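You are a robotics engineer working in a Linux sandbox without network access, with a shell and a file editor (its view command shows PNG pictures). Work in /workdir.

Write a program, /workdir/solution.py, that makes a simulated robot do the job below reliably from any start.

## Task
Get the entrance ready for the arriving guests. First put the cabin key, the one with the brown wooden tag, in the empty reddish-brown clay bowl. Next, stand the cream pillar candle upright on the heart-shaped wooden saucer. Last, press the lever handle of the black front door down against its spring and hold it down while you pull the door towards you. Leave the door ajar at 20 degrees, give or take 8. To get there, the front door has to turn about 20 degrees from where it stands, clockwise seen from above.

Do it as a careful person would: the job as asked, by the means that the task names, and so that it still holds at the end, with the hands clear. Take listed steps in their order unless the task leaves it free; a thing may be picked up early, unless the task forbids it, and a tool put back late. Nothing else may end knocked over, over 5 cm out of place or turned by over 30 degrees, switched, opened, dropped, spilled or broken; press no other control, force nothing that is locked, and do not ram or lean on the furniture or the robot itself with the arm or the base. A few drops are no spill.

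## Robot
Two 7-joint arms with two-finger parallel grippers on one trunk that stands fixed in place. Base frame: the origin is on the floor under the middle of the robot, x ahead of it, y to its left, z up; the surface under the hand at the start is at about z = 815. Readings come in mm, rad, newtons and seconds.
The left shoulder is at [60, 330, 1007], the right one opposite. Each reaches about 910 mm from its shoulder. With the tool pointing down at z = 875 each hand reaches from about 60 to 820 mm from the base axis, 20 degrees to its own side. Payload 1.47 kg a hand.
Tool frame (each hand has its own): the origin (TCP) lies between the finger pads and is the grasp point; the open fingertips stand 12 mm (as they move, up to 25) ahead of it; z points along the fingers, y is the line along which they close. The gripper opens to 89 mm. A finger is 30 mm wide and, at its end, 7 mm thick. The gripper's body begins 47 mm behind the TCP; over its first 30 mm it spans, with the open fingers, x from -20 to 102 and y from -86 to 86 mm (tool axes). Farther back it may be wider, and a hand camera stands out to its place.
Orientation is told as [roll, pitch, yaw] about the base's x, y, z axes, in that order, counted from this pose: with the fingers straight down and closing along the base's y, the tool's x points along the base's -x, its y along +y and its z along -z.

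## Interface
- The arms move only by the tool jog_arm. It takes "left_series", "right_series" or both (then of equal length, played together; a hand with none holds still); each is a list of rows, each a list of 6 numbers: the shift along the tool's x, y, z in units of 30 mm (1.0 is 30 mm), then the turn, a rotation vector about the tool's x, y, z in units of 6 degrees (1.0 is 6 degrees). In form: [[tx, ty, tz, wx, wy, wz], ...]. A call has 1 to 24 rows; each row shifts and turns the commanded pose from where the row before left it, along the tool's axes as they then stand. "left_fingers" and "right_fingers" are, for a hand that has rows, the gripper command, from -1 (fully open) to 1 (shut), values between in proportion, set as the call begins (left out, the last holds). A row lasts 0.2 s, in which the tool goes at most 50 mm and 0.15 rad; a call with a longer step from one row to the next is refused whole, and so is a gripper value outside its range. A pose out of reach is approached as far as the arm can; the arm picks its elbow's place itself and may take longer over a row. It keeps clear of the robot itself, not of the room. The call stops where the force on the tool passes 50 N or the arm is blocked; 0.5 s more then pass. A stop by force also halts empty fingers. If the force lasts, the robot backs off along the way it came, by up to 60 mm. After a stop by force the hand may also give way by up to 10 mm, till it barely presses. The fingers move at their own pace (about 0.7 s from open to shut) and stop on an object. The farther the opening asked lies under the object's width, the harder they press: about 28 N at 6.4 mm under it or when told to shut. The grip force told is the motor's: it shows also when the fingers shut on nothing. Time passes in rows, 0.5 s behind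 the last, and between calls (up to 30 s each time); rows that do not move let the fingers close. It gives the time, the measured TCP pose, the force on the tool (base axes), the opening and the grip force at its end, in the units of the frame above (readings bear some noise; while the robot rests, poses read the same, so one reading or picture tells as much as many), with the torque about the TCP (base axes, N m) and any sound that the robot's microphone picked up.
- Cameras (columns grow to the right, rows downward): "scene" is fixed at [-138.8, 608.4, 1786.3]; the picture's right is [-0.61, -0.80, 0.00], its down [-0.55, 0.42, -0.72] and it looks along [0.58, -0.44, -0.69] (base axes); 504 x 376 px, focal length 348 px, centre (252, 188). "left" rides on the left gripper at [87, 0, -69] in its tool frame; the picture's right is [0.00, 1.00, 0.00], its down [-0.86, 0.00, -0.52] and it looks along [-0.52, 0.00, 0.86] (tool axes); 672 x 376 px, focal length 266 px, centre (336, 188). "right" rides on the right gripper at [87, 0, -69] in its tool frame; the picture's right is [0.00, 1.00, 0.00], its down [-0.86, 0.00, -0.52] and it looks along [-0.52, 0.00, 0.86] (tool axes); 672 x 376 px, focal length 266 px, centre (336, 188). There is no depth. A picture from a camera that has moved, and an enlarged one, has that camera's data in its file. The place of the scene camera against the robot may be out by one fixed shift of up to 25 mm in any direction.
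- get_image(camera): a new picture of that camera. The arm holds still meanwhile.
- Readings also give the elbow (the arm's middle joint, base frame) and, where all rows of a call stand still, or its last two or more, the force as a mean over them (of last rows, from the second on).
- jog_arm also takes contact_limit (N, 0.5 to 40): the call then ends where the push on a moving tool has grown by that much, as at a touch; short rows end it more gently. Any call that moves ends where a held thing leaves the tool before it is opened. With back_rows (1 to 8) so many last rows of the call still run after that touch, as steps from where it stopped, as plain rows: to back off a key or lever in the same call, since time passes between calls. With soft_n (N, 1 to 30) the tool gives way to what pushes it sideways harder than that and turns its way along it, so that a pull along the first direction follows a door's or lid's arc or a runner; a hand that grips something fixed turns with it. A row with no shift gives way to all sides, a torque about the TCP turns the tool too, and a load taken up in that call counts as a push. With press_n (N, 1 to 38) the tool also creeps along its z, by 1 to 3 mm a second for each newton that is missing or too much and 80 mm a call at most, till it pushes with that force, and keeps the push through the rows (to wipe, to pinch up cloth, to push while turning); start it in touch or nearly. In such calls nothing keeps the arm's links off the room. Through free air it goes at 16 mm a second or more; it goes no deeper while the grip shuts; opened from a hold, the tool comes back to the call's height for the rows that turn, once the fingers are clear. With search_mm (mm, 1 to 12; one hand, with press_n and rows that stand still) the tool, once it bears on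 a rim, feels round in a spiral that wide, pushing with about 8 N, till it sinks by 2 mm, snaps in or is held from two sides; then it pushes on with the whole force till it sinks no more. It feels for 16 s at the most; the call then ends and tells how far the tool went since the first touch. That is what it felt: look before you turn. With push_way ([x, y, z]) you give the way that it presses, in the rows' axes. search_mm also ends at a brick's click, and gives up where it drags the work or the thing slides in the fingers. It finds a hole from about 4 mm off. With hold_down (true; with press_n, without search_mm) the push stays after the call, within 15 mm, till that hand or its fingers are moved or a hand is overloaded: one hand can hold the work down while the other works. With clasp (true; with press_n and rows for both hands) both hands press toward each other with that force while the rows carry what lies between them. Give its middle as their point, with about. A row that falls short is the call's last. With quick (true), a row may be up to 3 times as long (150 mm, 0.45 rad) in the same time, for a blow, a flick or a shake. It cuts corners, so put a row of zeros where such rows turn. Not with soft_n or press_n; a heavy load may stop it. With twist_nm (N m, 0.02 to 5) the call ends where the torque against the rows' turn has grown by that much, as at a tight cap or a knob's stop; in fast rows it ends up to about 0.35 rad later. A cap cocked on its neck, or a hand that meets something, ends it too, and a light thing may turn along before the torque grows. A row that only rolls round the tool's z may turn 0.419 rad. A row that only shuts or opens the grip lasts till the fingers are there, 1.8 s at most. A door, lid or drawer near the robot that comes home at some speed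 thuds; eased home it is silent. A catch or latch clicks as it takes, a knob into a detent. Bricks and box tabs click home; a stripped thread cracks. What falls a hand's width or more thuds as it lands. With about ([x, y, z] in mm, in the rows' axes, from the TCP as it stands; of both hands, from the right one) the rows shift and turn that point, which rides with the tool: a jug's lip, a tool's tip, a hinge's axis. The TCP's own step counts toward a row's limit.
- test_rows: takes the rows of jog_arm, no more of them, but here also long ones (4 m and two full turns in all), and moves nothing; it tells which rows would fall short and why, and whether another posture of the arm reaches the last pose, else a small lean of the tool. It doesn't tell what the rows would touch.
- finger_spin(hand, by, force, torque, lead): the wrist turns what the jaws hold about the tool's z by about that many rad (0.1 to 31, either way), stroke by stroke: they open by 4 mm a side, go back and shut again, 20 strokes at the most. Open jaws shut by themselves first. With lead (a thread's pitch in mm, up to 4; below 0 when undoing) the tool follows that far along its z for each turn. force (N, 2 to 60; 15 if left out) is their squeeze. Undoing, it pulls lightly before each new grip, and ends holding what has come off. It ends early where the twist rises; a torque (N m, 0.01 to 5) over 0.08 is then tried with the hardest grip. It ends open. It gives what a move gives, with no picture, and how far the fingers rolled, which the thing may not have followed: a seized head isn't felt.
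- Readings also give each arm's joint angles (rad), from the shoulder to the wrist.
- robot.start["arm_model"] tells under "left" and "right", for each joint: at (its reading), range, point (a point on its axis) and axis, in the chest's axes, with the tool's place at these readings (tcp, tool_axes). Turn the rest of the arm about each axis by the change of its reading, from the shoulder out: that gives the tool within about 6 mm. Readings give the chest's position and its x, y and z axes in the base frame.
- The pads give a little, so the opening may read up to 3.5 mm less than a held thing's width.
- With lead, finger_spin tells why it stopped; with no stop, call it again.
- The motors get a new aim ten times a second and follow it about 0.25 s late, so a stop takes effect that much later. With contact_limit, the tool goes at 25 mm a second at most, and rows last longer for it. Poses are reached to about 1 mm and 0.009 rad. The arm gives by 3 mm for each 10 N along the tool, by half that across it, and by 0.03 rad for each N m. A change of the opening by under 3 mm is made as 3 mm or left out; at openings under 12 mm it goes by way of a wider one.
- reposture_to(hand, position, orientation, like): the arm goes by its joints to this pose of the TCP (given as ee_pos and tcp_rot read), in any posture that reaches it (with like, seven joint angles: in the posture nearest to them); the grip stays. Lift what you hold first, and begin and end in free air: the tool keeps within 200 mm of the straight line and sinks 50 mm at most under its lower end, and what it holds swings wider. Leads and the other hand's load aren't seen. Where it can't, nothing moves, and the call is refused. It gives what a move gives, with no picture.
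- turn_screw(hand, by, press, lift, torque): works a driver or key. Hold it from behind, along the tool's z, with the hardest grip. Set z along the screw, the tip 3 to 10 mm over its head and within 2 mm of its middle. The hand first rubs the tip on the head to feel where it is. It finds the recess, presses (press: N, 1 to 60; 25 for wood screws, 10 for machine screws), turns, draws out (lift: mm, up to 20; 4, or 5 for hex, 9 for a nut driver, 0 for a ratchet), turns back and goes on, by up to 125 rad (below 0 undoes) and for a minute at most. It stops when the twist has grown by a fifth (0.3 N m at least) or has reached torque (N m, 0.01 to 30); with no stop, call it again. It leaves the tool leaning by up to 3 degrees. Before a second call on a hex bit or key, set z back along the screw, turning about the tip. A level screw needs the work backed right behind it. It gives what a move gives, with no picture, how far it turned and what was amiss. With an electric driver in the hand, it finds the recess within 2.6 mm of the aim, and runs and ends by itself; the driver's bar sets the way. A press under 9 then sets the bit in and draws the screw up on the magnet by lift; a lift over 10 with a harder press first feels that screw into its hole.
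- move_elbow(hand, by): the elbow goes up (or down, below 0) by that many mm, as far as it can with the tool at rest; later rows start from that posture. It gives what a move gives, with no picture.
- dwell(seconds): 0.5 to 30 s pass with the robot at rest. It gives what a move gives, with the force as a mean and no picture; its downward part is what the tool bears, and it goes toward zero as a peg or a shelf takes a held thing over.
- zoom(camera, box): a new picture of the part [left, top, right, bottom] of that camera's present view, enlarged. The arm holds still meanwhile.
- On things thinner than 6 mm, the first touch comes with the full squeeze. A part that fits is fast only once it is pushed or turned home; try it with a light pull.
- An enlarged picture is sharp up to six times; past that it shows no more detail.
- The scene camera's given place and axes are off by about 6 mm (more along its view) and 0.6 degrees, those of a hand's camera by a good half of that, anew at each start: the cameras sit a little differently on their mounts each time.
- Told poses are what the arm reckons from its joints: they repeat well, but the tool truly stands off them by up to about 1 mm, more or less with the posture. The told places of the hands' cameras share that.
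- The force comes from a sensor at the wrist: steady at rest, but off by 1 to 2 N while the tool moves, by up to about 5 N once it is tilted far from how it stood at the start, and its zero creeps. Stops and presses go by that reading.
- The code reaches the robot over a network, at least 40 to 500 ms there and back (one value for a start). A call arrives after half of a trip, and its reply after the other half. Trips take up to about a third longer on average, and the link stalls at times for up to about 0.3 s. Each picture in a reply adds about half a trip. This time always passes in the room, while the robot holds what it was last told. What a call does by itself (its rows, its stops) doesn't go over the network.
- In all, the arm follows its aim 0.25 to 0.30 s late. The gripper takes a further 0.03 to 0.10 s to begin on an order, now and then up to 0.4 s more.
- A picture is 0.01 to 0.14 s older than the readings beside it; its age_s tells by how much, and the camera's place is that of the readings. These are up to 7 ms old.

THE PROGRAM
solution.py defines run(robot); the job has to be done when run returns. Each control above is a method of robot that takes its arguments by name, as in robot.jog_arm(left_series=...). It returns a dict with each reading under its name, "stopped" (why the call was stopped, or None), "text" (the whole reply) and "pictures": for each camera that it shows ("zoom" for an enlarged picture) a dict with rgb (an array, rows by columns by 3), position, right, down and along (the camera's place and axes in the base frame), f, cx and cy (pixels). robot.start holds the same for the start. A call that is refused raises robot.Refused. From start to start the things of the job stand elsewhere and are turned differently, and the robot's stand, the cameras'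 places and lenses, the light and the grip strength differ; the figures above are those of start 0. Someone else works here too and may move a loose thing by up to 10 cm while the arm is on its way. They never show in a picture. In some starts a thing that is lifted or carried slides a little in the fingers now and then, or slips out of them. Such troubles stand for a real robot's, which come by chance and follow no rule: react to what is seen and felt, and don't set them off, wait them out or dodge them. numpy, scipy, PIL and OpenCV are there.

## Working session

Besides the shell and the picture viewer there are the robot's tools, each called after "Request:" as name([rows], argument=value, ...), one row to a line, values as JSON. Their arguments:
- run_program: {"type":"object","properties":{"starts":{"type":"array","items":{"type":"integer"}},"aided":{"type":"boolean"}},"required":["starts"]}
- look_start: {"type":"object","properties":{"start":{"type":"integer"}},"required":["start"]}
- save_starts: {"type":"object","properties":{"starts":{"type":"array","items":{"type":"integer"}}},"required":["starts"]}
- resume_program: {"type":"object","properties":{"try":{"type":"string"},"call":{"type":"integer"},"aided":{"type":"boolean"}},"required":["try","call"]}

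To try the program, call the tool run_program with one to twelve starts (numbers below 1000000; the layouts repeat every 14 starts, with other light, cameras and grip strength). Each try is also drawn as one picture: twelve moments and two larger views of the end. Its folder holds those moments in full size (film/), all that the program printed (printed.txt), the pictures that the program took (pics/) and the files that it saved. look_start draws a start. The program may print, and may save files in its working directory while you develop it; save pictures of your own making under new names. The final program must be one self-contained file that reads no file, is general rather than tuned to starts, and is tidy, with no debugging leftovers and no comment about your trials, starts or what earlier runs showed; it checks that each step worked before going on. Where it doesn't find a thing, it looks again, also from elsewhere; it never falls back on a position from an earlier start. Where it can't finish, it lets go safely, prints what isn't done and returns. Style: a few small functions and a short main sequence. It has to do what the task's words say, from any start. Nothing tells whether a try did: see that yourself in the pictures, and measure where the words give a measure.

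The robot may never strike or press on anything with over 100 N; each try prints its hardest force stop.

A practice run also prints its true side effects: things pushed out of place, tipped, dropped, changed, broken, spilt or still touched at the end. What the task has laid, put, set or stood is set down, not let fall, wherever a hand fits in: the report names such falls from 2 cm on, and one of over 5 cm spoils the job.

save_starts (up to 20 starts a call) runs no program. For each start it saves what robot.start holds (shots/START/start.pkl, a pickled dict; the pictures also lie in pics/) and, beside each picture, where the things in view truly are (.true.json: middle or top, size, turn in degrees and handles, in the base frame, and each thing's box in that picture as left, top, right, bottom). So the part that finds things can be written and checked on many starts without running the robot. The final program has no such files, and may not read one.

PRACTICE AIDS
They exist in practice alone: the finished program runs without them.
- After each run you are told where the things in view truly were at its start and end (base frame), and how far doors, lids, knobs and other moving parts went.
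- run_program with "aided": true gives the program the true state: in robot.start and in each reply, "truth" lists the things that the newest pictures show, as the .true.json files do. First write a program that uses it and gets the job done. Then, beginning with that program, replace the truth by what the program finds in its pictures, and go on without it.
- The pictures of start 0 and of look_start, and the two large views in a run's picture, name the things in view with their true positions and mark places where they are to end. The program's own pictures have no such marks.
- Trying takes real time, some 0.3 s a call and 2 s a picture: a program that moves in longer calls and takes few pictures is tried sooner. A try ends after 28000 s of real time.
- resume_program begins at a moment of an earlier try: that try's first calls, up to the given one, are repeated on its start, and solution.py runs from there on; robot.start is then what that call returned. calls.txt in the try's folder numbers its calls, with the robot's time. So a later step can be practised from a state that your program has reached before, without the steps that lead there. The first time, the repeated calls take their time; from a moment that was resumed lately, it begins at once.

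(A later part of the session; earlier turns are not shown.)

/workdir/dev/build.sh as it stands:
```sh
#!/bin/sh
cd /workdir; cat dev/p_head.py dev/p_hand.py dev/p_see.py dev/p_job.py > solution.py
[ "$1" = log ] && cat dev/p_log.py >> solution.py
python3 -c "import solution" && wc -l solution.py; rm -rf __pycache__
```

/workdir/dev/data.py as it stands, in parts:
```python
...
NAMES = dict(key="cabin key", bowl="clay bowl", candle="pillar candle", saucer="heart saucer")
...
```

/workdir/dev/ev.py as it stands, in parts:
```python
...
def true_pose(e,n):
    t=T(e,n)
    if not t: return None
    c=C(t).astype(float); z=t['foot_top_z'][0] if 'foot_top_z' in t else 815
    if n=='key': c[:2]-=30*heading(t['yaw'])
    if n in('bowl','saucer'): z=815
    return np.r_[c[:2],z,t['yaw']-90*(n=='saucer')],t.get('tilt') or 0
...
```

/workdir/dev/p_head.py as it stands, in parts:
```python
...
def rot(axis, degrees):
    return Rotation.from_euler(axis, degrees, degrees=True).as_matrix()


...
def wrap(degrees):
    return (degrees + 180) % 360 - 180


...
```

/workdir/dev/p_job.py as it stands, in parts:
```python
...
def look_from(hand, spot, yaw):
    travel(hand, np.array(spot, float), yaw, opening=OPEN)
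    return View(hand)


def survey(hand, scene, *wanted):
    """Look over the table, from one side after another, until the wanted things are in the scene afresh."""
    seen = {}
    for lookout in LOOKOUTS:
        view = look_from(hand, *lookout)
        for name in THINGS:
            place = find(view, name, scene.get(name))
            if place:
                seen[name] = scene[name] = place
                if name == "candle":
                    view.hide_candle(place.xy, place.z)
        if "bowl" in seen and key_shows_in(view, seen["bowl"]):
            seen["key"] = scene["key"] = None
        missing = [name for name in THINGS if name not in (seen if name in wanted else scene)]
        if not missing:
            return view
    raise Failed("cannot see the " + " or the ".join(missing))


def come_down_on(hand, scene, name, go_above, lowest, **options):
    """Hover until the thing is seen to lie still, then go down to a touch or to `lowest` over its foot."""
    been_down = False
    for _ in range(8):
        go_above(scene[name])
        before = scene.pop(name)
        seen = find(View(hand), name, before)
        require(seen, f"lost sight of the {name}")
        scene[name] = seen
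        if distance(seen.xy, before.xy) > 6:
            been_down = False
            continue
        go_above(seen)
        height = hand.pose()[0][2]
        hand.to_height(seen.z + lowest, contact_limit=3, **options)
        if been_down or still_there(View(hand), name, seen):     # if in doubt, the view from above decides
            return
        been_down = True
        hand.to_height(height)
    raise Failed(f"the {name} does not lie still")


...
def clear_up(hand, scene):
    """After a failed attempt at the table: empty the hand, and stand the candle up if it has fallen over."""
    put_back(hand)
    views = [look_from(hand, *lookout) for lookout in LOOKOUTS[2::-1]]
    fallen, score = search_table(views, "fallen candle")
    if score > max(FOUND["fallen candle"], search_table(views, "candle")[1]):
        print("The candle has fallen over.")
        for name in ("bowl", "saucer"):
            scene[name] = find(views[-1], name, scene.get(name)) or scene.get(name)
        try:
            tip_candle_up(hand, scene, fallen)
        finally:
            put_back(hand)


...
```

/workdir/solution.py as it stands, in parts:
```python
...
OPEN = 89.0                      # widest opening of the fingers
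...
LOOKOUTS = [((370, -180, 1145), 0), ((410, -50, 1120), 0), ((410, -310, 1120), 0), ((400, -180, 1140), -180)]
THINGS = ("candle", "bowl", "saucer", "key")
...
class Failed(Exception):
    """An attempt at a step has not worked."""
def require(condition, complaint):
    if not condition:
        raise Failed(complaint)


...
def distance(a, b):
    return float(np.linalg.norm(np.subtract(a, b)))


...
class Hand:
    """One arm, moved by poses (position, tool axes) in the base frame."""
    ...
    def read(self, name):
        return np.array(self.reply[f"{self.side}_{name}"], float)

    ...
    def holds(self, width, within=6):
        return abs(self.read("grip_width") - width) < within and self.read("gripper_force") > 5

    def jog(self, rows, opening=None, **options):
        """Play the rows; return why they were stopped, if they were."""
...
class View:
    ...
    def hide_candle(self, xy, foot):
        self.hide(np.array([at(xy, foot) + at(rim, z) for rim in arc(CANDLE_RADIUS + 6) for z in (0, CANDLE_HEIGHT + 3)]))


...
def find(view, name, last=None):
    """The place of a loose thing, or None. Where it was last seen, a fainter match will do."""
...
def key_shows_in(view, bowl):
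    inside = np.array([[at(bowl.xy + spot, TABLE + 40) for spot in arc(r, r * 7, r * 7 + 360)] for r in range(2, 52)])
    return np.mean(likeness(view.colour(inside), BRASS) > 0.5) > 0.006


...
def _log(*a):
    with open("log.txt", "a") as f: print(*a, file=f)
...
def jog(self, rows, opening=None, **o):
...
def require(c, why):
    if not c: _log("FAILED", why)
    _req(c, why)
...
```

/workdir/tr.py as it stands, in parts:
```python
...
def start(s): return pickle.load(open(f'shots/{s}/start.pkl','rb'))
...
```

View /tmp/m.png

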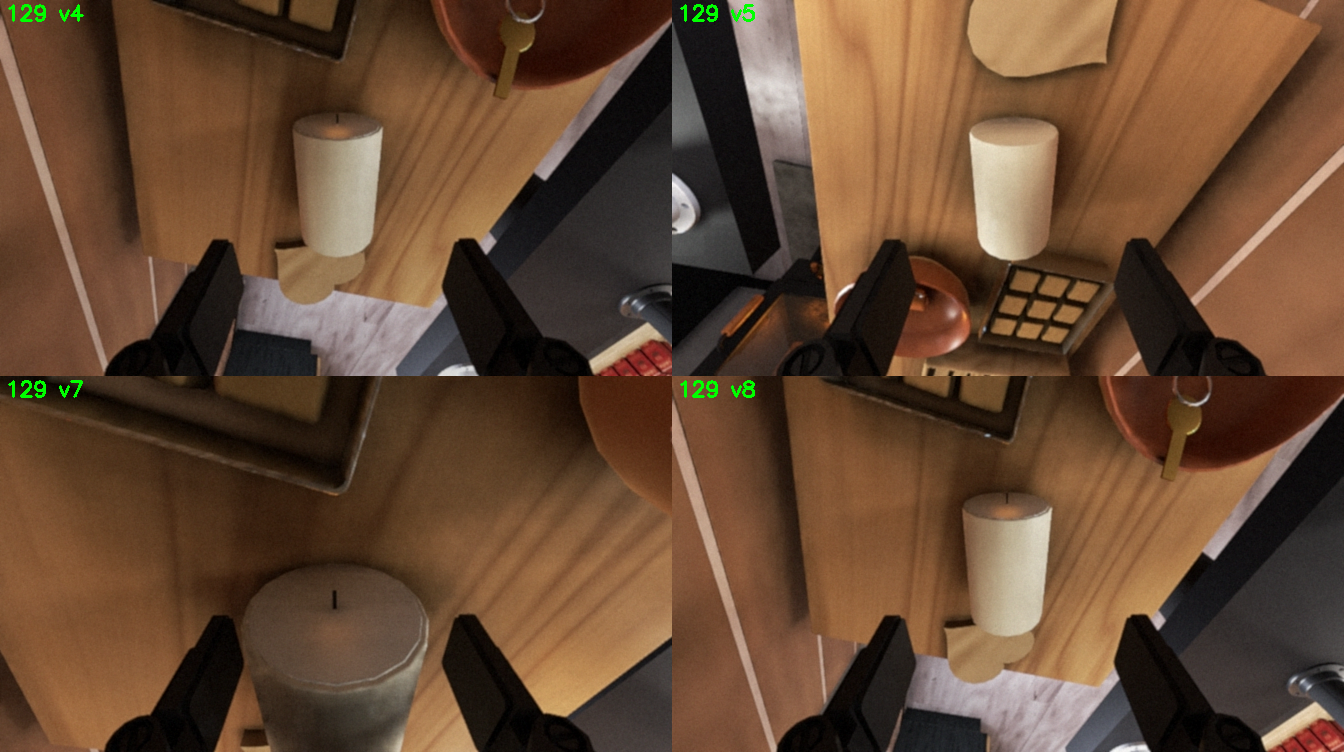

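View /workdir/runs/015_start129/film.png

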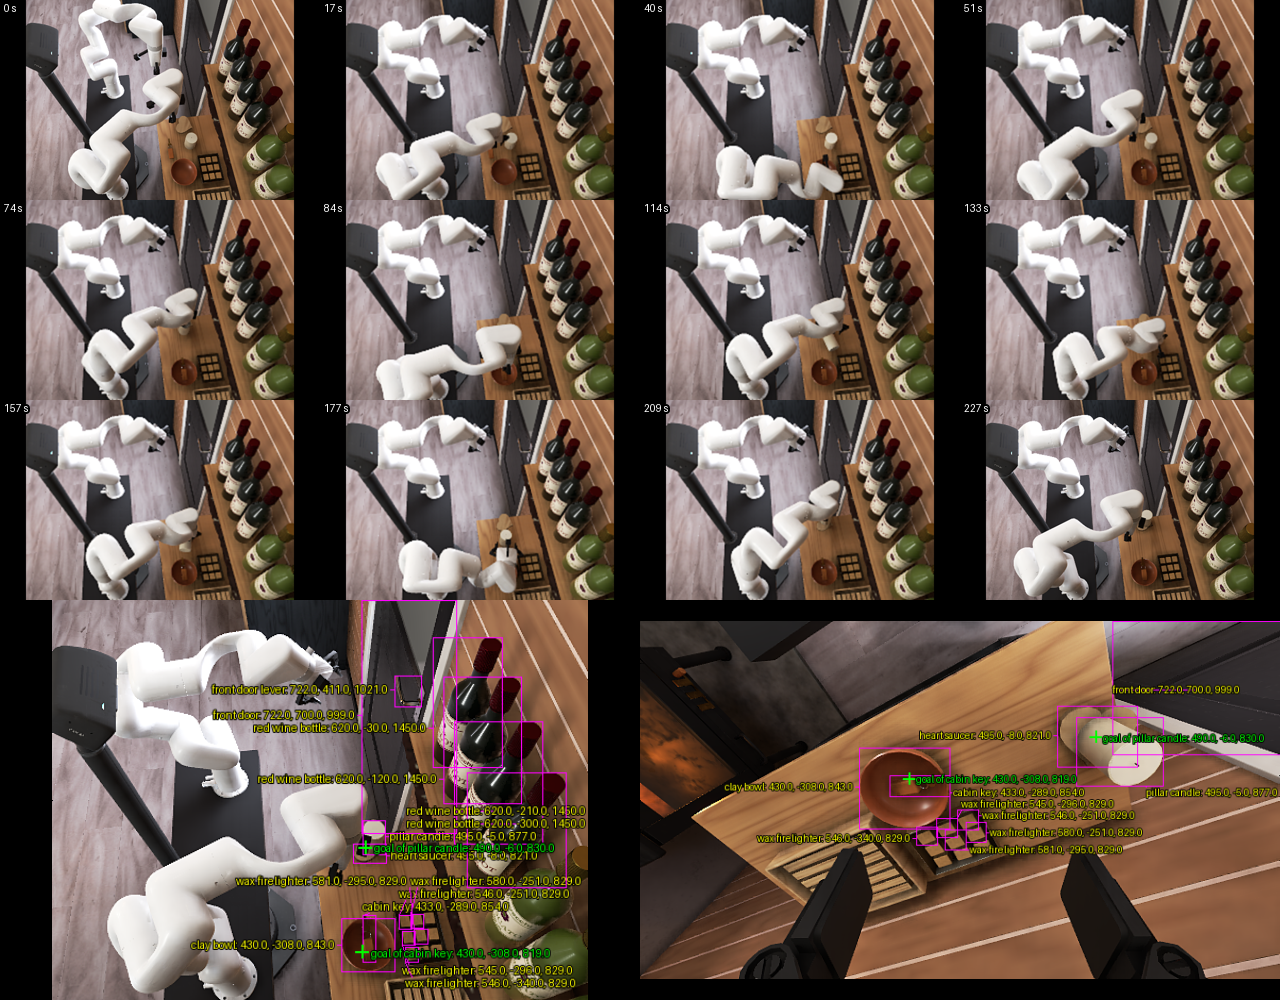

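```bash
cd /workdir; python3 - <<'E'
def rep(a,b):
    global s
    assert s.count(a)==1,a
    s=s.replace(a,b)
p='dev/p_job.py'; s=open(p).read()
a=s.index("def survey("); b=s.index("def come_down_on")
s=s[:a]+'''def things_in(view, scene):
    """The places of the things that show; the key's is None when it lies in the bowl."""
    seen = {}
    for name in THINGS:
        place = find(view, name, scene.get(name))
        if place:
            seen[name] = place
            if name == "candle":
                view.hide_candle(place.xy, place.z)
    if "bowl" in seen and key_shows_in(view, seen["bowl"]):
        seen["key"] = None
    return seen


def survey(hand, scene, *wanted):
    """Look over the table, from one side after another, until the wanted things are in the scene afresh."""
    seen = {}
    for lookout in LOOKOUTS:
        view = look_from(hand, *lookout)
        seen.update(things_in(view, scene))
        scene.update(seen)
        missing = [name for name in THINGS if name not in (seen if name in wanted else scene)]
        if not missing:
            return view
    raise Failed("cannot see the " + " or the ".join(missing))


'''+s[b:]
rep('''        for name in ("bowl", "saucer"):
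            scene[name] = find(views[-1], name, scene.get(name)) or scene.get(name)
''','''        scene.update(things_in(views[-1], scene))
        require("bowl" in scene and "saucer" in scene, "cannot see where to stand the candle up")
''')
open(p,'w').write(s)
E
cat > dev/p_inj.py <<'E'


# ---- practice only: let go of the key and the candle once, somewhere on the way; skip the door
_done, _rnd = set(), [None]
_follow = Hand.follow
def follow(self, poses, step=35.0, **o):
    what = "candle" if self.holds(64) else "key" if self.holds(28) else None
    far = distance(poses[0][0][:2], poses[-1][0][:2])
    if self.side == "right" and what in DROP and what not in _done and far > 60 and (what == "key" or "key" in _done or "key" not in DROP):
        _done.add(what); r = _rnd[0]
        left = r.uniform(*DROP[what]); end = poses[-1][0]
        k = next(i for i, p in enumerate(poses) if distance(p[0][:2], end[:2]) <= left)
        k = max(k, 1); a, b = poses[k - 1], poses[k]
        da, db = distance(a[0][:2], end[:2]), distance(b[0][:2], end[:2])
        p = a[0] + (b[0] - a[0]) * np.clip((da - left) / max(da - db, 1e-6), 0, 1)
        _follow(self, poses[:k] + [(p, a[1])], step)
        self.jog([np.r_[a[1].T @ (end - p) / distance(end, p) * .3, 0, 0, 0]] * 2, opening=OPEN)
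        _log("INJECT", what, round(left)); raise Failed(f"dropped {what} {left:.0f}")
    return _follow(self, poses, step, **o)
Hand.follow = follow
def set_door_ajar(hand, scene): pass
_run2 = run
def run(robot):
    _rnd[0] = np.random.default_rng(int(np.array(robot.start["pictures"]["right"]["rgb"]).sum())); _run2(robot)
_wc = wick_contrast
def wick_contrast(v, f):
    c = _wc(v, f); _log("wick", round(f.yaw), c); return c
E
dev/build.sh log; cat dev/p_inj.py >> solution.py; echo 'DROP = dict(key=(55, 130), candle=(35, 75))' >> solution.py
```

```text
712 solution.py
```

Request:
run_program(starts=[140,141,144,147,148,150,151,152], aided=true)

```text
start 140: the program ran to its end; ended at 214 s after 88 calls; force stops 0; side effects: none; picture: runs/016_start140/film.png
truly, at the start (base frame, mm): cabin key middle [367.0, -211.0, 822.0], turned -39.0 degrees; clay bowl top [389.0, -350.0, 819.0], turned 90.0 degrees; pillar candle middle [498.0, -136.0, 865.0], turned 104.0 degrees; heart saucer middle [394.0, -50.0, 821.0], turned 90.0 degrees; front door middle [722.0, 700.0, 999.0], turned to 0.0 degrees (shut 0.0, open 100.0); red wine bottle middle [620.0, -120.0, 1450.0], turned -94.0 degrees; red wine bottle middle [620.0, -30.0, 1450.0], turned -94.0 degrees; red wine bottle middle [620.0, -210.0, 1450.0], turned -102.0 degrees; red wine bottle middle [620.0, -300.0, 1450.0], turned -96.0 degrees; clay bowl middle [389.0, -350.0, 843.0], turned 90.0 degrees; wax firelighter middle [505.0, -295.0, 829.0], turned -89.0 degrees; wax firelighter middle [539.0, -295.0, 829.0], turned -91.0 degrees; wax firelighter middle [504.0, -340.0, 829.0], turned -91.0 degrees; white wine bottle middle [620.0, -410.0, 1450.0], turned -85.0 degrees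; wax firelighter middle [575.0, -294.0, 829.0], turned -92.0 degrees
truly, at the end (base frame, mm): cabin key middle [365.0, -374.0, 862.0], turned -109.0 degrees; clay bowl top [389.0, -350.0, 819.0], turned 90.0 degrees; pillar candle middle [378.0, -38.0, 877.0], turned 103.0 degrees; heart saucer middle [378.0, -38.0, 821.0], turned 89.0 degrees; front door middle [722.0, 700.0, 999.0], turned to 0.0 degrees (shut 0.0, open 100.0); clay bowl middle [389.0, -350.0, 843.0], turned 90.0 degrees; front door lever middle [722.0, 411.0, 1021.0], turned to -0.0 degrees (shut 0.0, open 40.0); wax firelighter middle [505.0, -295.0, 829.0], turned -89.0 degrees; red wine bottle middle [620.0, -210.0, 1450.0], turned -102.0 degrees; red wine bottle middle [620.0, -120.0, 1450.0], turned -94.0 degrees; wax firelighter middle [539.0, -295.0, 829.0], turned -91.0 degrees; wax firelighter middle [504.0, -340.0, 829.0], turned -91.0 degrees; red wine bottle middle [620.0, -300.0, 1450.0], turned -96.0 degrees; wax firelighter middle [540.0, -339.0, 829.0], turned -89.0 degrees; wax firelighter middle [575.0, -294.0, 829.0], turned -92.0 degrees; firelighter tin middle [539.0, -340.0, 830.0], turned -90.0 degrees
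truly, parts that move: front door turns from 0 (shut) to 100 (open) degrees: 0 at the start, 0 to 0 on the way, 0 at the end; front door lever turns from 0 (shut) to 40 (open) degrees: -0 at the start, -0 to -0 on the way, -0 at the end
Attempt given up: dropped key 70
Attempt given up: dropped candle 53
Attempt given up: the candle does not stand in the saucer's middle
The key is in the bowl, the candle on the saucer and the door ajar.

start 141: the program ran to its end; ended at 347 s after 160 calls; force stops 0; side effects: none; picture: runs/016_start141/film.png
truly, at the start (base frame, mm): cabin key middle [365.0, -210.0, 822.0], turned 132.0 degrees; clay bowl top [430.0, -393.0, 819.0], turned 90.0 degrees; pillar candle middle [490.0, -257.0, 865.0], turned 10.0 degrees; heart saucer middle [400.0, -61.0, 821.0], turned 127.0 degrees; front door middle [722.0, 700.0, 999.0], turned to 0.0 degrees (shut 0.0, open 100.0); red wine bottle middle [620.0, -119.0, 1450.0], turned -94.0 degrees; red wine bottle middle [621.0, -210.0, 1450.0], turned -102.0 degrees; front door lever middle [722.0, 412.0, 1021.0], turned to -0.0 degrees (shut 0.0, open 40.0); red wine bottle middle [620.0, -30.0, 1450.0], turned -94.0 degrees; clay bowl middle [430.0, -393.0, 843.0], turned 90.0 degrees; wax firelighter middle [546.0, -338.0, 829.0], turned -89.0 degrees; wax firelighter middle [580.0, -338.0, 829.0], turned -91.0 degrees; wax firelighter middle [545.0, -382.0, 829.0], turned -91.0 degrees
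truly, at the end (base frame, mm): cabin key middle [408.0, -224.0, 829.0], turned 150.0 degrees; clay bowl top [430.0, -393.0, 819.0], turned 90.0 degrees; pillar candle middle [524.0, -209.0, 865.0], turned 8.0 degrees; heart saucer middle [400.0, -61.0, 821.0], turned 127.0 degrees; front door middle [722.0, 700.0, 999.0], turned to 0.0 degrees (shut 0.0, open 100.0); front door lever middle [722.0, 412.0, 1021.0], turned to -0.0 degrees (shut 0.0, open 40.0); red wine bottle middle [621.0, -210.0, 1450.0], turned -102.0 degrees; red wine bottle middle [620.0, -119.0, 1450.0], turned -94.0 degrees; clay bowl middle [430.0, -393.0, 843.0], turned 90.0 degrees; wax firelighter middle [546.0, -338.0, 829.0], turned -89.0 degrees; red wine bottle middle [620.0, -30.0, 1450.0], turned -94.0 degrees; wax firelighter middle [580.0, -338.0, 829.0], turned -91.0 degrees; wax firelighter middle [545.0, -382.0, 829.0], turned -91.0 degrees; wax firelighter middle [616.0, -337.0, 829.0], turned -92.0 degrees; wax firelighter middle [581.0, -381.0, 829.0], turned -89.0 degrees; firelighter tin middle [580.0, -383.0, 830.0], turned -90.0 degrees
truly, parts that move: front door turns from 0 (shut) to 100 (open) degrees: 0 at the start, 0 to 0 on the way, 0 at the end; front door lever turns from 0 (shut) to 40 (open) degrees: -0 at the start, -0 to -0 on the way, -0 at the end
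Attempt given up: dropped key 126
Attempt given up: dropped candle 46
Attempt given up: missed the key
Attempt given up: missed the key
Attempt given up: missed the key
Attempt given up: missed the key
Attempt given up: missed the key
Attempt given up: missed the key
Not done: key in the bowl, candle on the saucer, door ajar

start 144: the program ran to its end; ended at 558 s after 196 calls; force stops 0; side effects: none; picture: runs/016_start144/film.png
truly, at the start (base frame, mm): cabin key middle [341.0, -200.0, 822.0], turned 90.0 degrees; clay bowl top [391.0, -350.0, 819.0], turned 90.0 degrees; pillar candle middle [438.0, -145.0, 865.0], turned 108.0 degrees; heart saucer middle [443.0, -35.0, 821.0], turned 173.0 degrees; front door middle [722.0, 700.0, 999.0], turned to 0.0 degrees (shut 0.0, open 100.0); red wine bottle middle [620.0, -30.0, 1450.0], turned -94.0 degrees; red wine bottle middle [620.0, -120.0, 1450.0], turned -94.0 degrees; red wine bottle middle [620.0, -210.0, 1450.0], turned -102.0 degrees; wax firelighter middle [507.0, -295.0, 829.0], turned -89.0 degrees; clay bowl middle [391.0, -350.0, 843.0], turned 90.0 degrees; wax firelighter middle [541.0, -295.0, 829.0], turned -91.0 degrees; wax firelighter middle [577.0, -294.0, 829.0], turned -92.0 degrees; wax firelighter middle [506.0, -340.0, 829.0], turned -91.0 degrees
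truly, at the end (base frame, mm): cabin key middle [388.0, -332.0, 850.0], turned 90.0 degrees; pillar candle middle [441.0, -11.0, 877.0], turned -88.0 degrees; heart saucer middle [438.0, -12.0, 821.0], turned 173.0 degrees; front door middle [722.0, 700.0, 999.0], turned to 0.0 degrees (shut 0.0, open 100.0); clay bowl middle [389.0, -355.0, 843.0], turned 90.0 degrees; front door lever middle [722.0, 411.0, 1021.0], turned to -0.0 degrees (shut 0.0, open 40.0); wax firelighter middle [507.0, -295.0, 829.0], turned -89.0 degrees; red wine bottle middle [620.0, -210.0, 1450.0], turned -102.0 degrees; red wine bottle middle [620.0, -120.0, 1450.0], turned -94.0 degrees; wax firelighter middle [541.0, -295.0, 829.0], turned -91.0 degrees; wax firelighter middle [506.0, -340.0, 829.0], turned -91.0 degrees; wax firelighter middle [542.0, -339.0, 829.0], turned -89.0 degrees; wax firelighter middle [577.0, -294.0, 829.0], turned -92.0 degrees; firelighter tin middle [541.0, -340.0, 830.0], turned -90.0 degrees; red wine bottle middle [620.0, -30.0, 1450.0], turned -94.0 degrees; wax firelighter middle [507.0, -384.0, 829.0], turned -89.0 degrees
truly, parts that move: front door turns from 0 (shut) to 100 (open) degrees: 0 at the start, 0 to 0 on the way, 0 at the end; front door lever turns from 0 (shut) to 40 (open) degrees: -0 at the start, -0 to -0 on the way, -0 at the end
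Attempt given up: dropped key 109
Attempt given up: dropped candle 55
The candle has fallen over.
Attempt given up: lost sight of the candle
The candle has fallen over.
Attempt given up: lost sight of the candle
The candle has fallen over.
The key is in the bowl, the candle on the saucer and the door ajar.

start 147: the program ran to its end; ended at 492 s after 165 calls; force stops 0; side effects: none; picture: runs/016_start147/film.png
truly, at the start (base frame, mm): cabin key middle [394.0, -245.0, 822.0], turned 63.0 degrees; clay bowl top [382.0, -438.0, 819.0], turned 161.0 degrees; pillar candle middle [494.0, -257.0, 865.0], turned 44.0 degrees; heart saucer middle [385.0, -27.0, 821.0], turned 50.0 degrees; front door middle [722.0, 700.0, 999.0], turned to 0.0 degrees (shut 0.0, open 100.0); red wine bottle middle [620.0, -120.0, 1450.0], turned -94.0 degrees; red wine bottle middle [620.0, -30.0, 1450.0], turned -94.0 degrees; red wine bottle middle [620.0, -210.0, 1450.0], turned -102.0 degrees
truly, at the end (base frame, mm): cabin key middle [9.0, -203.0, 53.0], turned 176.0 degrees; clay bowl top [382.0, -438.0, 819.0], turned 161.0 degrees; pillar candle middle [473.0, -354.0, 865.0], turned 44.0 degrees; heart saucer middle [385.0, -27.0, 821.0], turned 50.0 degrees; front door middle [722.0, 700.0, 999.0], turned to 0.0 degrees (shut 0.0, open 100.0); front door lever middle [722.0, 411.0, 1021.0], turned to -0.0 degrees (shut 0.0, open 40.0); red wine bottle middle [620.0, -210.0, 1450.0], turned -102.0 degrees; red wine bottle middle [620.0, -120.0, 1450.0], turned -94.0 degrees; wax firelighter middle [580.0, -295.0, 829.0], turned -89.0 degrees; red wine bottle middle [620.0, -30.0, 1450.0], turned -94.0 degrees; clay bowl middle [382.0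, -438.0, 843.0], turned 161.0 degrees; wax firelighter middle [579.0, -340.0, 829.0], turned -91.0 degrees; wax firelighter middle [614.0, -295.0, 829.0], turned -91.0 degrees; wax firelighter middle [615.0, -339.0, 829.0], turned -89.0 degrees; wax firelighter middle [580.0, -384.0, 829.0], turned -89.0 degrees; firelighter tin middle [614.0, -340.0, 830.0], turned -90.0 degrees
truly, parts that move: front door turns from 0 (shut) to 100 (open) degrees: 0 at the start, 0 to 0 on the way, 0 at the end; front door lever turns from 0 (shut) to 40 (open) degrees: -0 at the start, -0 to -0 on the way, -0 at the end
Attempt given up: the candle is in the way of the key
Attempt given up: dropped key 102
Attempt given up: cannot see the key
Attempt given up: cannot see the key
Attempt given up: cannot see the key
Attempt given up: cannot see the key
Attempt given up: cannot see the key
Attempt given up: cannot see the key
Not done: key in the bowl, candle on the saucer, door ajar

start 148: the program ran to its end; ended at 160 s after 65 calls; force stops 0; side effects: none; picture: runs/016_start148/film.png
truly, at the start (base frame, mm): cabin key middle [375.0, -256.0, 822.0], turned -159.0 degrees; clay bowl top [371.0, -415.0, 819.0], turned 95.0 degrees; pillar candle middle [495.0, -268.0, 865.0], turned 131.0 degrees; heart saucer middle [424.0, -88.0, 821.0], turned 17.0 degrees; front door middle [722.0, 650.0, 999.0], turned to 0.0 degrees (shut 0.0, open 100.0); red wine bottle middle [620.0, -80.0, 1450.0], turned -94.0 degrees; red wine bottle middle [620.0, -169.0, 1450.0], turned -94.0 degrees; red wine bottle middle [621.0, -260.0, 1450.0], turned -102.0 degrees; red wine bottle middle [620.0, -350.0, 1450.0], turned -96.0 degrees; clay bowl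 middle [371.0, -415.0, 843.0], turned 95.0 degrees
truly, at the end (base frame, mm): cabin key middle [402.0, -415.0, 858.0], turned 18.0 degrees; clay bowl top [371.0, -415.0, 819.0], turned 95.0 degrees; pillar candle middle [411.0, -65.0, 877.0], turned 131.0 degrees; heart saucer middle [413.0, -67.0, 821.0], turned 12.0 degrees; front door middle [722.0, 650.0, 999.0], turned to 0.0 degrees (shut 0.0, open 100.0); front door lever middle [722.0, 362.0, 1021.0], turned to -0.0 degrees (shut 0.0, open 40.0); red wine bottle middle [620.0, -169.0, 1450.0], turned -94.0 degrees; red wine bottle middle [621.0, -260.0, 1450.0], turned -102.0 degrees; red wine bottle middle [620.0, -80.0, 1450.0], turned -94.0 degrees; clay bowl middle [371.0, -415.0, 843.0], turned 95.0 degrees; red wine bottle middle [620.0, -350.0, 1450.0], turned -96.0 degrees; wax firelighter middle [546.0, -384.0, 829.0], turned -89.0 degrees; wax firelighter middle [580.0, -384.0, 829.0], turned -91.0 degrees; wax firelighter middle [545.0, -428.0, 829.0], turned -91.0 degrees; wax firelighter middle [616.0, -383.0, 829.0], turned -92.0 degrees
truly, parts that move: front door turns from 0 (shut) to 100 (open) degrees: 0 at the start, 0 to 0 on the way, 0 at the end; front door lever turns from 0 (shut) to 40 (open) degrees: -0 at the start, -0 to -0 on the way, -0 at the end
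Attempt given up: dropped key 87
Attempt given up: dropped candle 71
The key is in the bowl, the candle on the saucer and the door ajar.

start 150: the program ran to its end; ended at 172 s after 74 calls; force stops 0; side effects: none; picture: runs/016_start150/film.png
truly, at the start (base frame, mm): cabin key middle [407.0, -264.0, 822.0], turned -170.0 degrees; clay bowl top [386.0, -381.0, 819.0], turned 170.0 degrees; pillar candle middle [369.0, -119.0, 865.0], turned 133.0 degrees; heart saucer middle [492.0, -122.0, 821.0], turned -93.0 degrees; front door middle [722.0, 650.0, 999.0], turned to 0.0 degrees (shut 0.0, open 100.0); red wine bottle middle [620.0, -80.0, 1450.0], turned -94.0 degrees; red wine bottle middle [620.0, -170.0, 1450.0], turned -94.0 degrees; red wine bottle middle [620.0, -260.0, 1450.0], turned -102.0 degrees; clay bowl middle [386.0, -381.0, 843.0], turned 170.0 degrees; front door lever middle [722.0, 361.0, 1021.0], turned to -0.0 degrees (shut 0.0, open 40.0); wax firelighter middle [546.0, -371.0, 829.0], turned -89.0 degrees
truly, at the end (base frame, mm): cabin key middle [350.0, -353.0, 865.0], turned 120.0 degrees; clay bowl top [386.0, -381.0, 819.0], turned 170.0 degrees; pillar candle middle [494.0, -122.0, 877.0], turned 131.0 degrees; heart saucer middle [493.0, -122.0, 821.0], turned -93.0 degrees; front door middle [722.0, 650.0, 999.0], turned to 0.0 degrees (shut 0.0, open 100.0); front door lever middle [722.0, 361.0, 1021.0], turned to -0.0 degrees (shut 0.0, open 40.0); clay bowl middle [386.0, -381.0, 843.0], turned 170.0 degrees; red wine bottle middle [620.0, -170.0, 1450.0], turned -94.0 degrees; red wine bottle middle [620.0, -260.0, 1450.0], turned -102.0 degrees; red wine bottle middle [620.0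, -80.0, 1450.0], turned -94.0 degrees; wax firelighter middle [546.0, -371.0, 829.0], turned -89.0 degrees; wax firelighter middle [580.0, -371.0, 829.0], turned -91.0 degrees; wax firelighter middle [545.0, -416.0, 829.0], turned -91.0 degrees; wax firelighter middle [616.0, -370.0, 829.0], turned -92.0 degrees; wax firelighter middle [581.0, -415.0, 829.0], turned -89.0 degrees
truly, parts that move: front door turns from 0 (shut) to 100 (open) degrees: 0 at the start, 0 to 0 on the way, 0 at the end; front door lever turns from 0 (shut) to 40 (open) degrees: -0 at the start, -0 to -0 on the way, -0 at the end
Attempt given up: dropped key 56
Attempt given up: dropped candle 41
The key is in the bowl, the candle on the saucer and the door ajar.

start 151: the program ran to its end; ended at 288 s after 138 calls; force stops 0; side effects: none; picture: runs/016_start151/film.png
truly, at the start (base frame, mm): cabin key middle [444.0, -126.0, 822.0], turned 166.0 degrees; clay bowl top [452.0, -381.0, 819.0], turned -88.0 degrees; pillar candle middle [495.0, -239.0, 865.0], turned 111.0 degrees; heart saucer middle [500.0, -3.0, 821.0], turned 11.0 degrees; front door middle [772.0, 750.0, 999.0], turned to 0.0 degrees (shut 0.0, open 100.0); front door lever middle [772.0, 461.0, 1021.0], turned to -0.0 degrees (shut 0.0, open 40.0); red wine bottle middle [670.0, -70.0, 1450.0], turned -94.0 degrees; red wine bottle middle [670.0, -160.0, 1450.0], turned -102.0 degrees; red wine bottle middle [670.0, 20.0, 1450.0], turned -94.0 degrees; red wine bottle middle [670.0, -250.0, 1450.0], turned -96.0 degrees; clay bowl middle [452.0, -381.0, 843.0], turned -88.0 degrees; wax firelighter middle [596.0, -316.0, 829.0], turned -89.0 degrees
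truly, at the end (base frame, mm): cabin key middle [425.0, -307.0, 822.0], turned 176.0 degrees; clay bowl top [450.0, -374.0, 819.0], turned -84.0 degrees; pillar candle middle [495.0, -179.0, 865.0], turned 112.0 degrees; heart saucer middle [500.0, -3.0, 821.0], turned 11.0 degrees; front door middle [772.0, 750.0, 999.0], turned to 0.0 degrees (shut 0.0, open 100.0); clay bowl middle [450.0, -374.0, 843.0], turned -84.0 degrees; red wine bottle middle [670.0, -160.0, 1450.0], turned -102.0 degrees; front door lever middle [772.0, 461.0, 1021.0], turned to -0.0 degrees (shut 0.0, open 40.0); wax firelighter middle [596.0, -316.0, 829.0], turned -89.0 degrees; red wine bottle middle [670.0, -250.0, 1450.0], turned -96.0 degrees; red wine bottle middle [670.0, -70.0, 1450.0], turned -94.0 degrees; wax firelighter middle [595.0, -361.0, 829.0], turned -91.0 degrees; wax firelighter middle [630.0, -316.0, 829.0], turned -91.0 degrees; white wine bottle middle [670.0, -360.0, 1450.0], turned -85.0 degrees; wax firelighter middle [631.0, -360.0, 829.0], turned -89.0 degrees; wax firelighter middle [596.0, -405.0, 829.0], turned -89.0 degrees
truly, parts that move: front door turns from 0 (shut) to 100 (open) degrees: 0 at the start, 0 to 0 on the way, 0 at the end; front door lever turns from 0 (shut) to 40 (open) degrees: -0 at the start, -0 to -0 on the way, -0 at the end
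Attempt given up: dropped key 116
Attempt given up: something is in the way of the key
Attempt given up: something is in the way of the key
Attempt given up: something is in the way of the key
Attempt given up: something is in the way of the key
Attempt given up: something is in the way of the key
Attempt given up: something is in the way of the key
Attempt given up: something is in the way of the key
Not done: key in the bowl, candle on the saucer, door ajar

start 152: the program ran to its end; ended at 413 s after 187 calls; force stops 0; side effects: none; picture: runs/016_start152/film.png
truly, at the start (base frame, mm): cabin key middle [365.0, -118.0, 822.0], turned -117.0 degrees; clay bowl top [430.0, -395.0, 819.0], turned 90.0 degrees; pillar candle middle [403.0, -251.0, 865.0], turned -89.0 degrees; heart saucer middle [468.0, -46.0, 821.0], turned -91.0 degrees; front door middle [722.0, 700.0, 999.0], turned to 0.0 degrees (shut 0.0, open 100.0); red wine bottle middle [620.0, -30.0, 1450.0], turned -94.0 degrees; red wine bottle middle [620.0, -120.0, 1450.0], turned -94.0 degrees; red wine bottle middle [620.0, -210.0, 1450.0], turned -102.0 degrees; wax firelighter middle [546.0, -340.0, 829.0], turned -89.0 degrees; clay bowl middle [430.0, -395.0, 843.0], turned 90.0 degrees
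truly, at the end (base frame, mm): cabin key middle [435.0, -386.0, 850.0], turned 91.0 degrees; clay bowl top [433.0, -409.0, 819.0], turned 88.0 degrees; pillar candle middle [469.0, -44.0, 877.0], turned -89.0 degrees; heart saucer middle [468.0, -46.0, 821.0], turned -91.0 degrees; front door middle [722.0, 700.0, 999.0], turned to 0.0 degrees (shut 0.0, open 100.0); front door lever middle [722.0, 411.0, 1021.0], turned to -0.0 degrees (shut 0.0, open 40.0); red wine bottle middle [620.0, -210.0, 1450.0], turned -102.0 degrees; red wine bottle middle [620.0, -120.0, 1450.0], turned -94.0 degrees; clay bowl middle [433.0, -409.0, 843.0], turned 88.0 degrees; wax firelighter middle [546.0, -340.0, 829.0], turned -89.0 degrees; red wine bottle middle [620.0, -30.0, 1450.0], turned -94.0 degrees; wax firelighter middle [580.0, -340.0, 829.0], turned -91.0 degrees; wax firelighter middle [545.0, -385.0, 829.0], turned -91.0 degrees; wax firelighter middle [616.0, -339.0, 829.0], turned -92.0 degrees; wax firelighter middle [581.0, -384.0, 829.0], turned -89.0 degrees; firelighter tin middle [580.0, -385.0, 830.0], turned -90.0 degrees
truly, parts that move: front door turns from 0 (shut) to 100 (open) degrees: 0 at the start, 0 to 0 on the way, 0 at the end; front door lever turns from 0 (shut) to 40 (open) degrees: -0 at the start, -0 to -0 on the way, -0 at the end
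Attempt given up: dropped key 94
Attempt given up: dropped candle 38
Attempt given up: something is in the way of the key
Attempt given up: something is in the way of the key
Attempt given up: something is in the way of the key
Attempt given up: something is in the way of the key
The key is in the bowl, the candle on the saucer and the door ajar.
```

```bash
cd /workdir; cat > /tmp/mv.py <<'E'
import sys; sys.path.insert(0,'/workdir/dev')
from ev import *
def seq():
    for f in sorted(glob.glob('/workdir/runs/01[346]*/views.pkl')): yield f.split('/')[-2],[e for e in pickle.load(open(f,'rb')) if e['truth']]
    for f in sorted(glob.glob('/workdir/runs/006*/log.pkl')): yield f.split('/')[-2],pickle.load(open(f,'rb'))
N=0
for run,L in seq():
    last={}; N+=1; held=set()
    for e in L:
        w=e['reply']['right_grip_width'] if 'reply' in e else e['width']
        cur={n:true_pose(e,n) for n in NAMES}
        for n,tp in cur.items():
            if not tp: continue
            p=tp[0]
            if n in last and distance(p[:2],last[n][:2])>25 and p[2]<818 and last[n][2]<818 and abs(wrap(p[3]-last[n][3]))<3 and not(n=='candle' and e.get('who',[''])[0]=='survey'):
                o={m:round(distance(p[:2],(cur[m][0] if cur[m] else last[m])[:2])) for m in NAMES if m!=n and (cur[m] or m in last)}
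                extra=''
                if n=='key': extra=((last['bowl'][:2]-p[:2])@rot('z',p[3])[:2,:2]).round()
                print(run,n,last[n][:2].round(),'->',p[:2].round(),round(distance(p[:2],last[n][:2])),o,extra)
            last[n]=p
print(N)
E
python3 /tmp/mv.py; grep -n "FAILED\|INJECT\|wick\|tip_candle\|fallen candle r200\|pick_up" runs/016_start144/log.txt | cut -c1-120 | sed -n '3,42p'
```

```text
013_start124 candle [ 403. -251.] -> [ 473. -218.] 77 {'key': 193, 'bowl': 183, 'saucer': 172} 
014_start126 key [ 344. -192.] -> [ 426. -161.] 88 {'bowl': 192, 'candle': 77, 'saucer': 116} [  90. -170.]
014_start128 key [ 380. -251.] -> [ 384. -199.] 52 {'bowl': 178, 'candle': 86, 'saucer': 158} [-172.  -46.]
014_start129 candle [ 497. -142.] -> [ 432. -125.] 67 {'key': 194, 'bowl': 183, 'saucer': 117} 
014_start133 key [ 379. -272.] -> [ 422. -238.] 54 {'bowl': 203, 'candle': 74, 'saucer': 215} [-195.  -58.]
014_start137 candle [ 495. -239.] -> [ 567. -196.] 84 {'key': 229, 'bowl': 219, 'saucer': 204} 
016_start140 candle [ 498. -136.] -> [431. -83.] 85 {'key': 269, 'bowl': 270, 'saucer': 70} 
016_start141 candle [ 502. -246.] -> [ 524. -209.] 43 {'key': 115, 'bowl': 207, 'saucer': 193} 
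016_start147 key [ 380. -272.] -> [ 429. -253.] 52 {'bowl': 191, 'candle': 65, 'saucer': 230} [-187.  -39.]
016_start147 candle [ 494. -257.] -> [ 473. -354.] 99 {'key': 110, 'bowl': 124, 'saucer': 339} 
016_start148 candle [ 495. -268.] -> [ 441. -144.] 135 {'key': 288, 'bowl': 280, 'saucer': 82} 
016_start151 candle [ 495. -239.] -> [ 495. -179.] 60 {'key': 136, 'bowl': 207, 'saucer': 176} 
016_start152 candle [ 403. -251.] -> [ 381. -201.] 55 {'key': 107, 'bowl': 200, 'saucer': 178} 
016_start152 candle [ 381. -201.] -> [ 370. -134.] 68 {'key': 175, 'bowl': 268, 'saucer': 132} 
006_start12 key [379. -91.] -> [385.  -9.] 82 {'bowl': 388, 'candle': 242, 'saucer': 91} [323. 216.]
006_start3 key [ 380. -186.] -> [ 383. -102.] 84 {'bowl': 209, 'candle': 120, 'saucer': 132} [-203.  -50.]
37
16:INJECT key 109
22:   v6 fallen candle r200 [ 444.  -143.6  815.     5.9] 0.38
39:72.2 grip/pick_up [ 364. -242.  842.] w28.0 g28 F[-0.  0.  1.] 
40:74.0 to_height/pick_up [ 364. -242.  887.] w28.0 g28 F[0. 1. 0.] 
64:117.5 grip/pick_up [ 439. -146.  903.] w63.2 g28 F[-0. -0.  1.] 
65:119.3 to_height/pick_up [ 439. -145.  948.] w63.2 g28 F[ 0.  0. -2.] 
68:INJECT candle 55
74:   v18 fallen candle r200 [ 454.  -154.6  815.   -85.8] 0.91
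83:166.2 travel/above_wick [ 456. -180.  964.] w88.8 g0 F[0. 0. 1.] 
84:wick -86 0.49995592
85:174.2 travel/above_wick [ 453. -129.  965.] w88.8 g0 F[-0.  0.  1.] 
86:wick 94 0.010979282
87:182.2 travel/above_wick [ 456. -179.  965.] w88.8 g0 F[0. 0. 1.] 
88:   v21 fallen candle r200 [ 457.1 -156.2  815.   -85.1] 0.79
90:185.2 travel/above_wick [ 460. -182.  965.] w88.8 g0 F[-0.  0.  1.] 
94:194.6 travel/above_wick [ 459. -181.  965.] w88.8 g0 F[0. 0. 1.] 
95:   v23 fallen candle r200 [ 457.5 -156.   815.   -85.2] 0.80
97:197.2 travel/above_wick [ 460. -181.  965.] w88.8 g0 F[-0.  0.  1.] 
99:204.7 grip/pick_up [ 460. -180.  850.] w63.7 g27 F[-0.  0.  1.] 
100:206.4 to_height/pick_up [ 460. -181.  894.] w62.1 g28 F[-0. -0. -2.] 
101:213.7 travel/tip_candle_up [ 419. -150.  895.] w61.1 g26 F[-0.  0. -2.] 
102:215.7 to_height/tip_candle_up [ 419. -150.  874.] w61.1 g26 F[-0.  0. -1.] stopped in row 3 (right hand): the force 
103:FAILED cannot lay the candle down
119:FAILED lost sight of the candle
125:   v28 fallen candle r200 [ 453.8 -155.7  815.   -85.5] 0.91
133:301.7 travel/above_wick [ 456. -180.  964.] w88.8 g0 F[-0.  0.  1.] 
134:wick -86 0.39767015
135:309.7 travel/above_wick [ 451. -131.  965.] w88.8 g0 F[-0.  0.  1.] 
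136:wick 94 0.0006497171
137:317.6 travel/above_wick [ 456. -181.  964.] w88.8 g0 F[-0.  0.  1.] 
138:   v31 fallen candle r200 [ 456.8 -156.5  815.   -84.8] 0.80
140:320.2 travel/above_wick [ 460. -181.  965.] w88.8 g0 F[-0.  0.  1.] 
144:329.5 travel/above_wick [ 458. -181.  965.] w88.8 g0 F[-0.  0.  1.] 
145:   v33 fallen candle r200 [ 456.7 -156.4  815.   -84.8] 0.78
147:332.3 travel/above_wick [ 460. -182.  965.] w88.8 g0 F[-0.  0.  0.] 
149:339.8 grip/pick_up [ 459. -181.  850.] w63.7 g28 F[-0.  0.  0.] 
150:341.5 to_height/pick_up [ 459. -182.  895.] w63.7 g27 F[-0.  0. -2.] 
151:349.0 travel/tip_candle_up [ 419. -150.  895.] w63.2 g27 F[-1.  0. -2.] 
152:351.6 to_height/tip_candle_up [ 419. -150.  860.] w62.7 g27 F[-0.  0. -2.] stopped in row 4 (right hand): the force 
153:FAILED cannot lay the candle down
```

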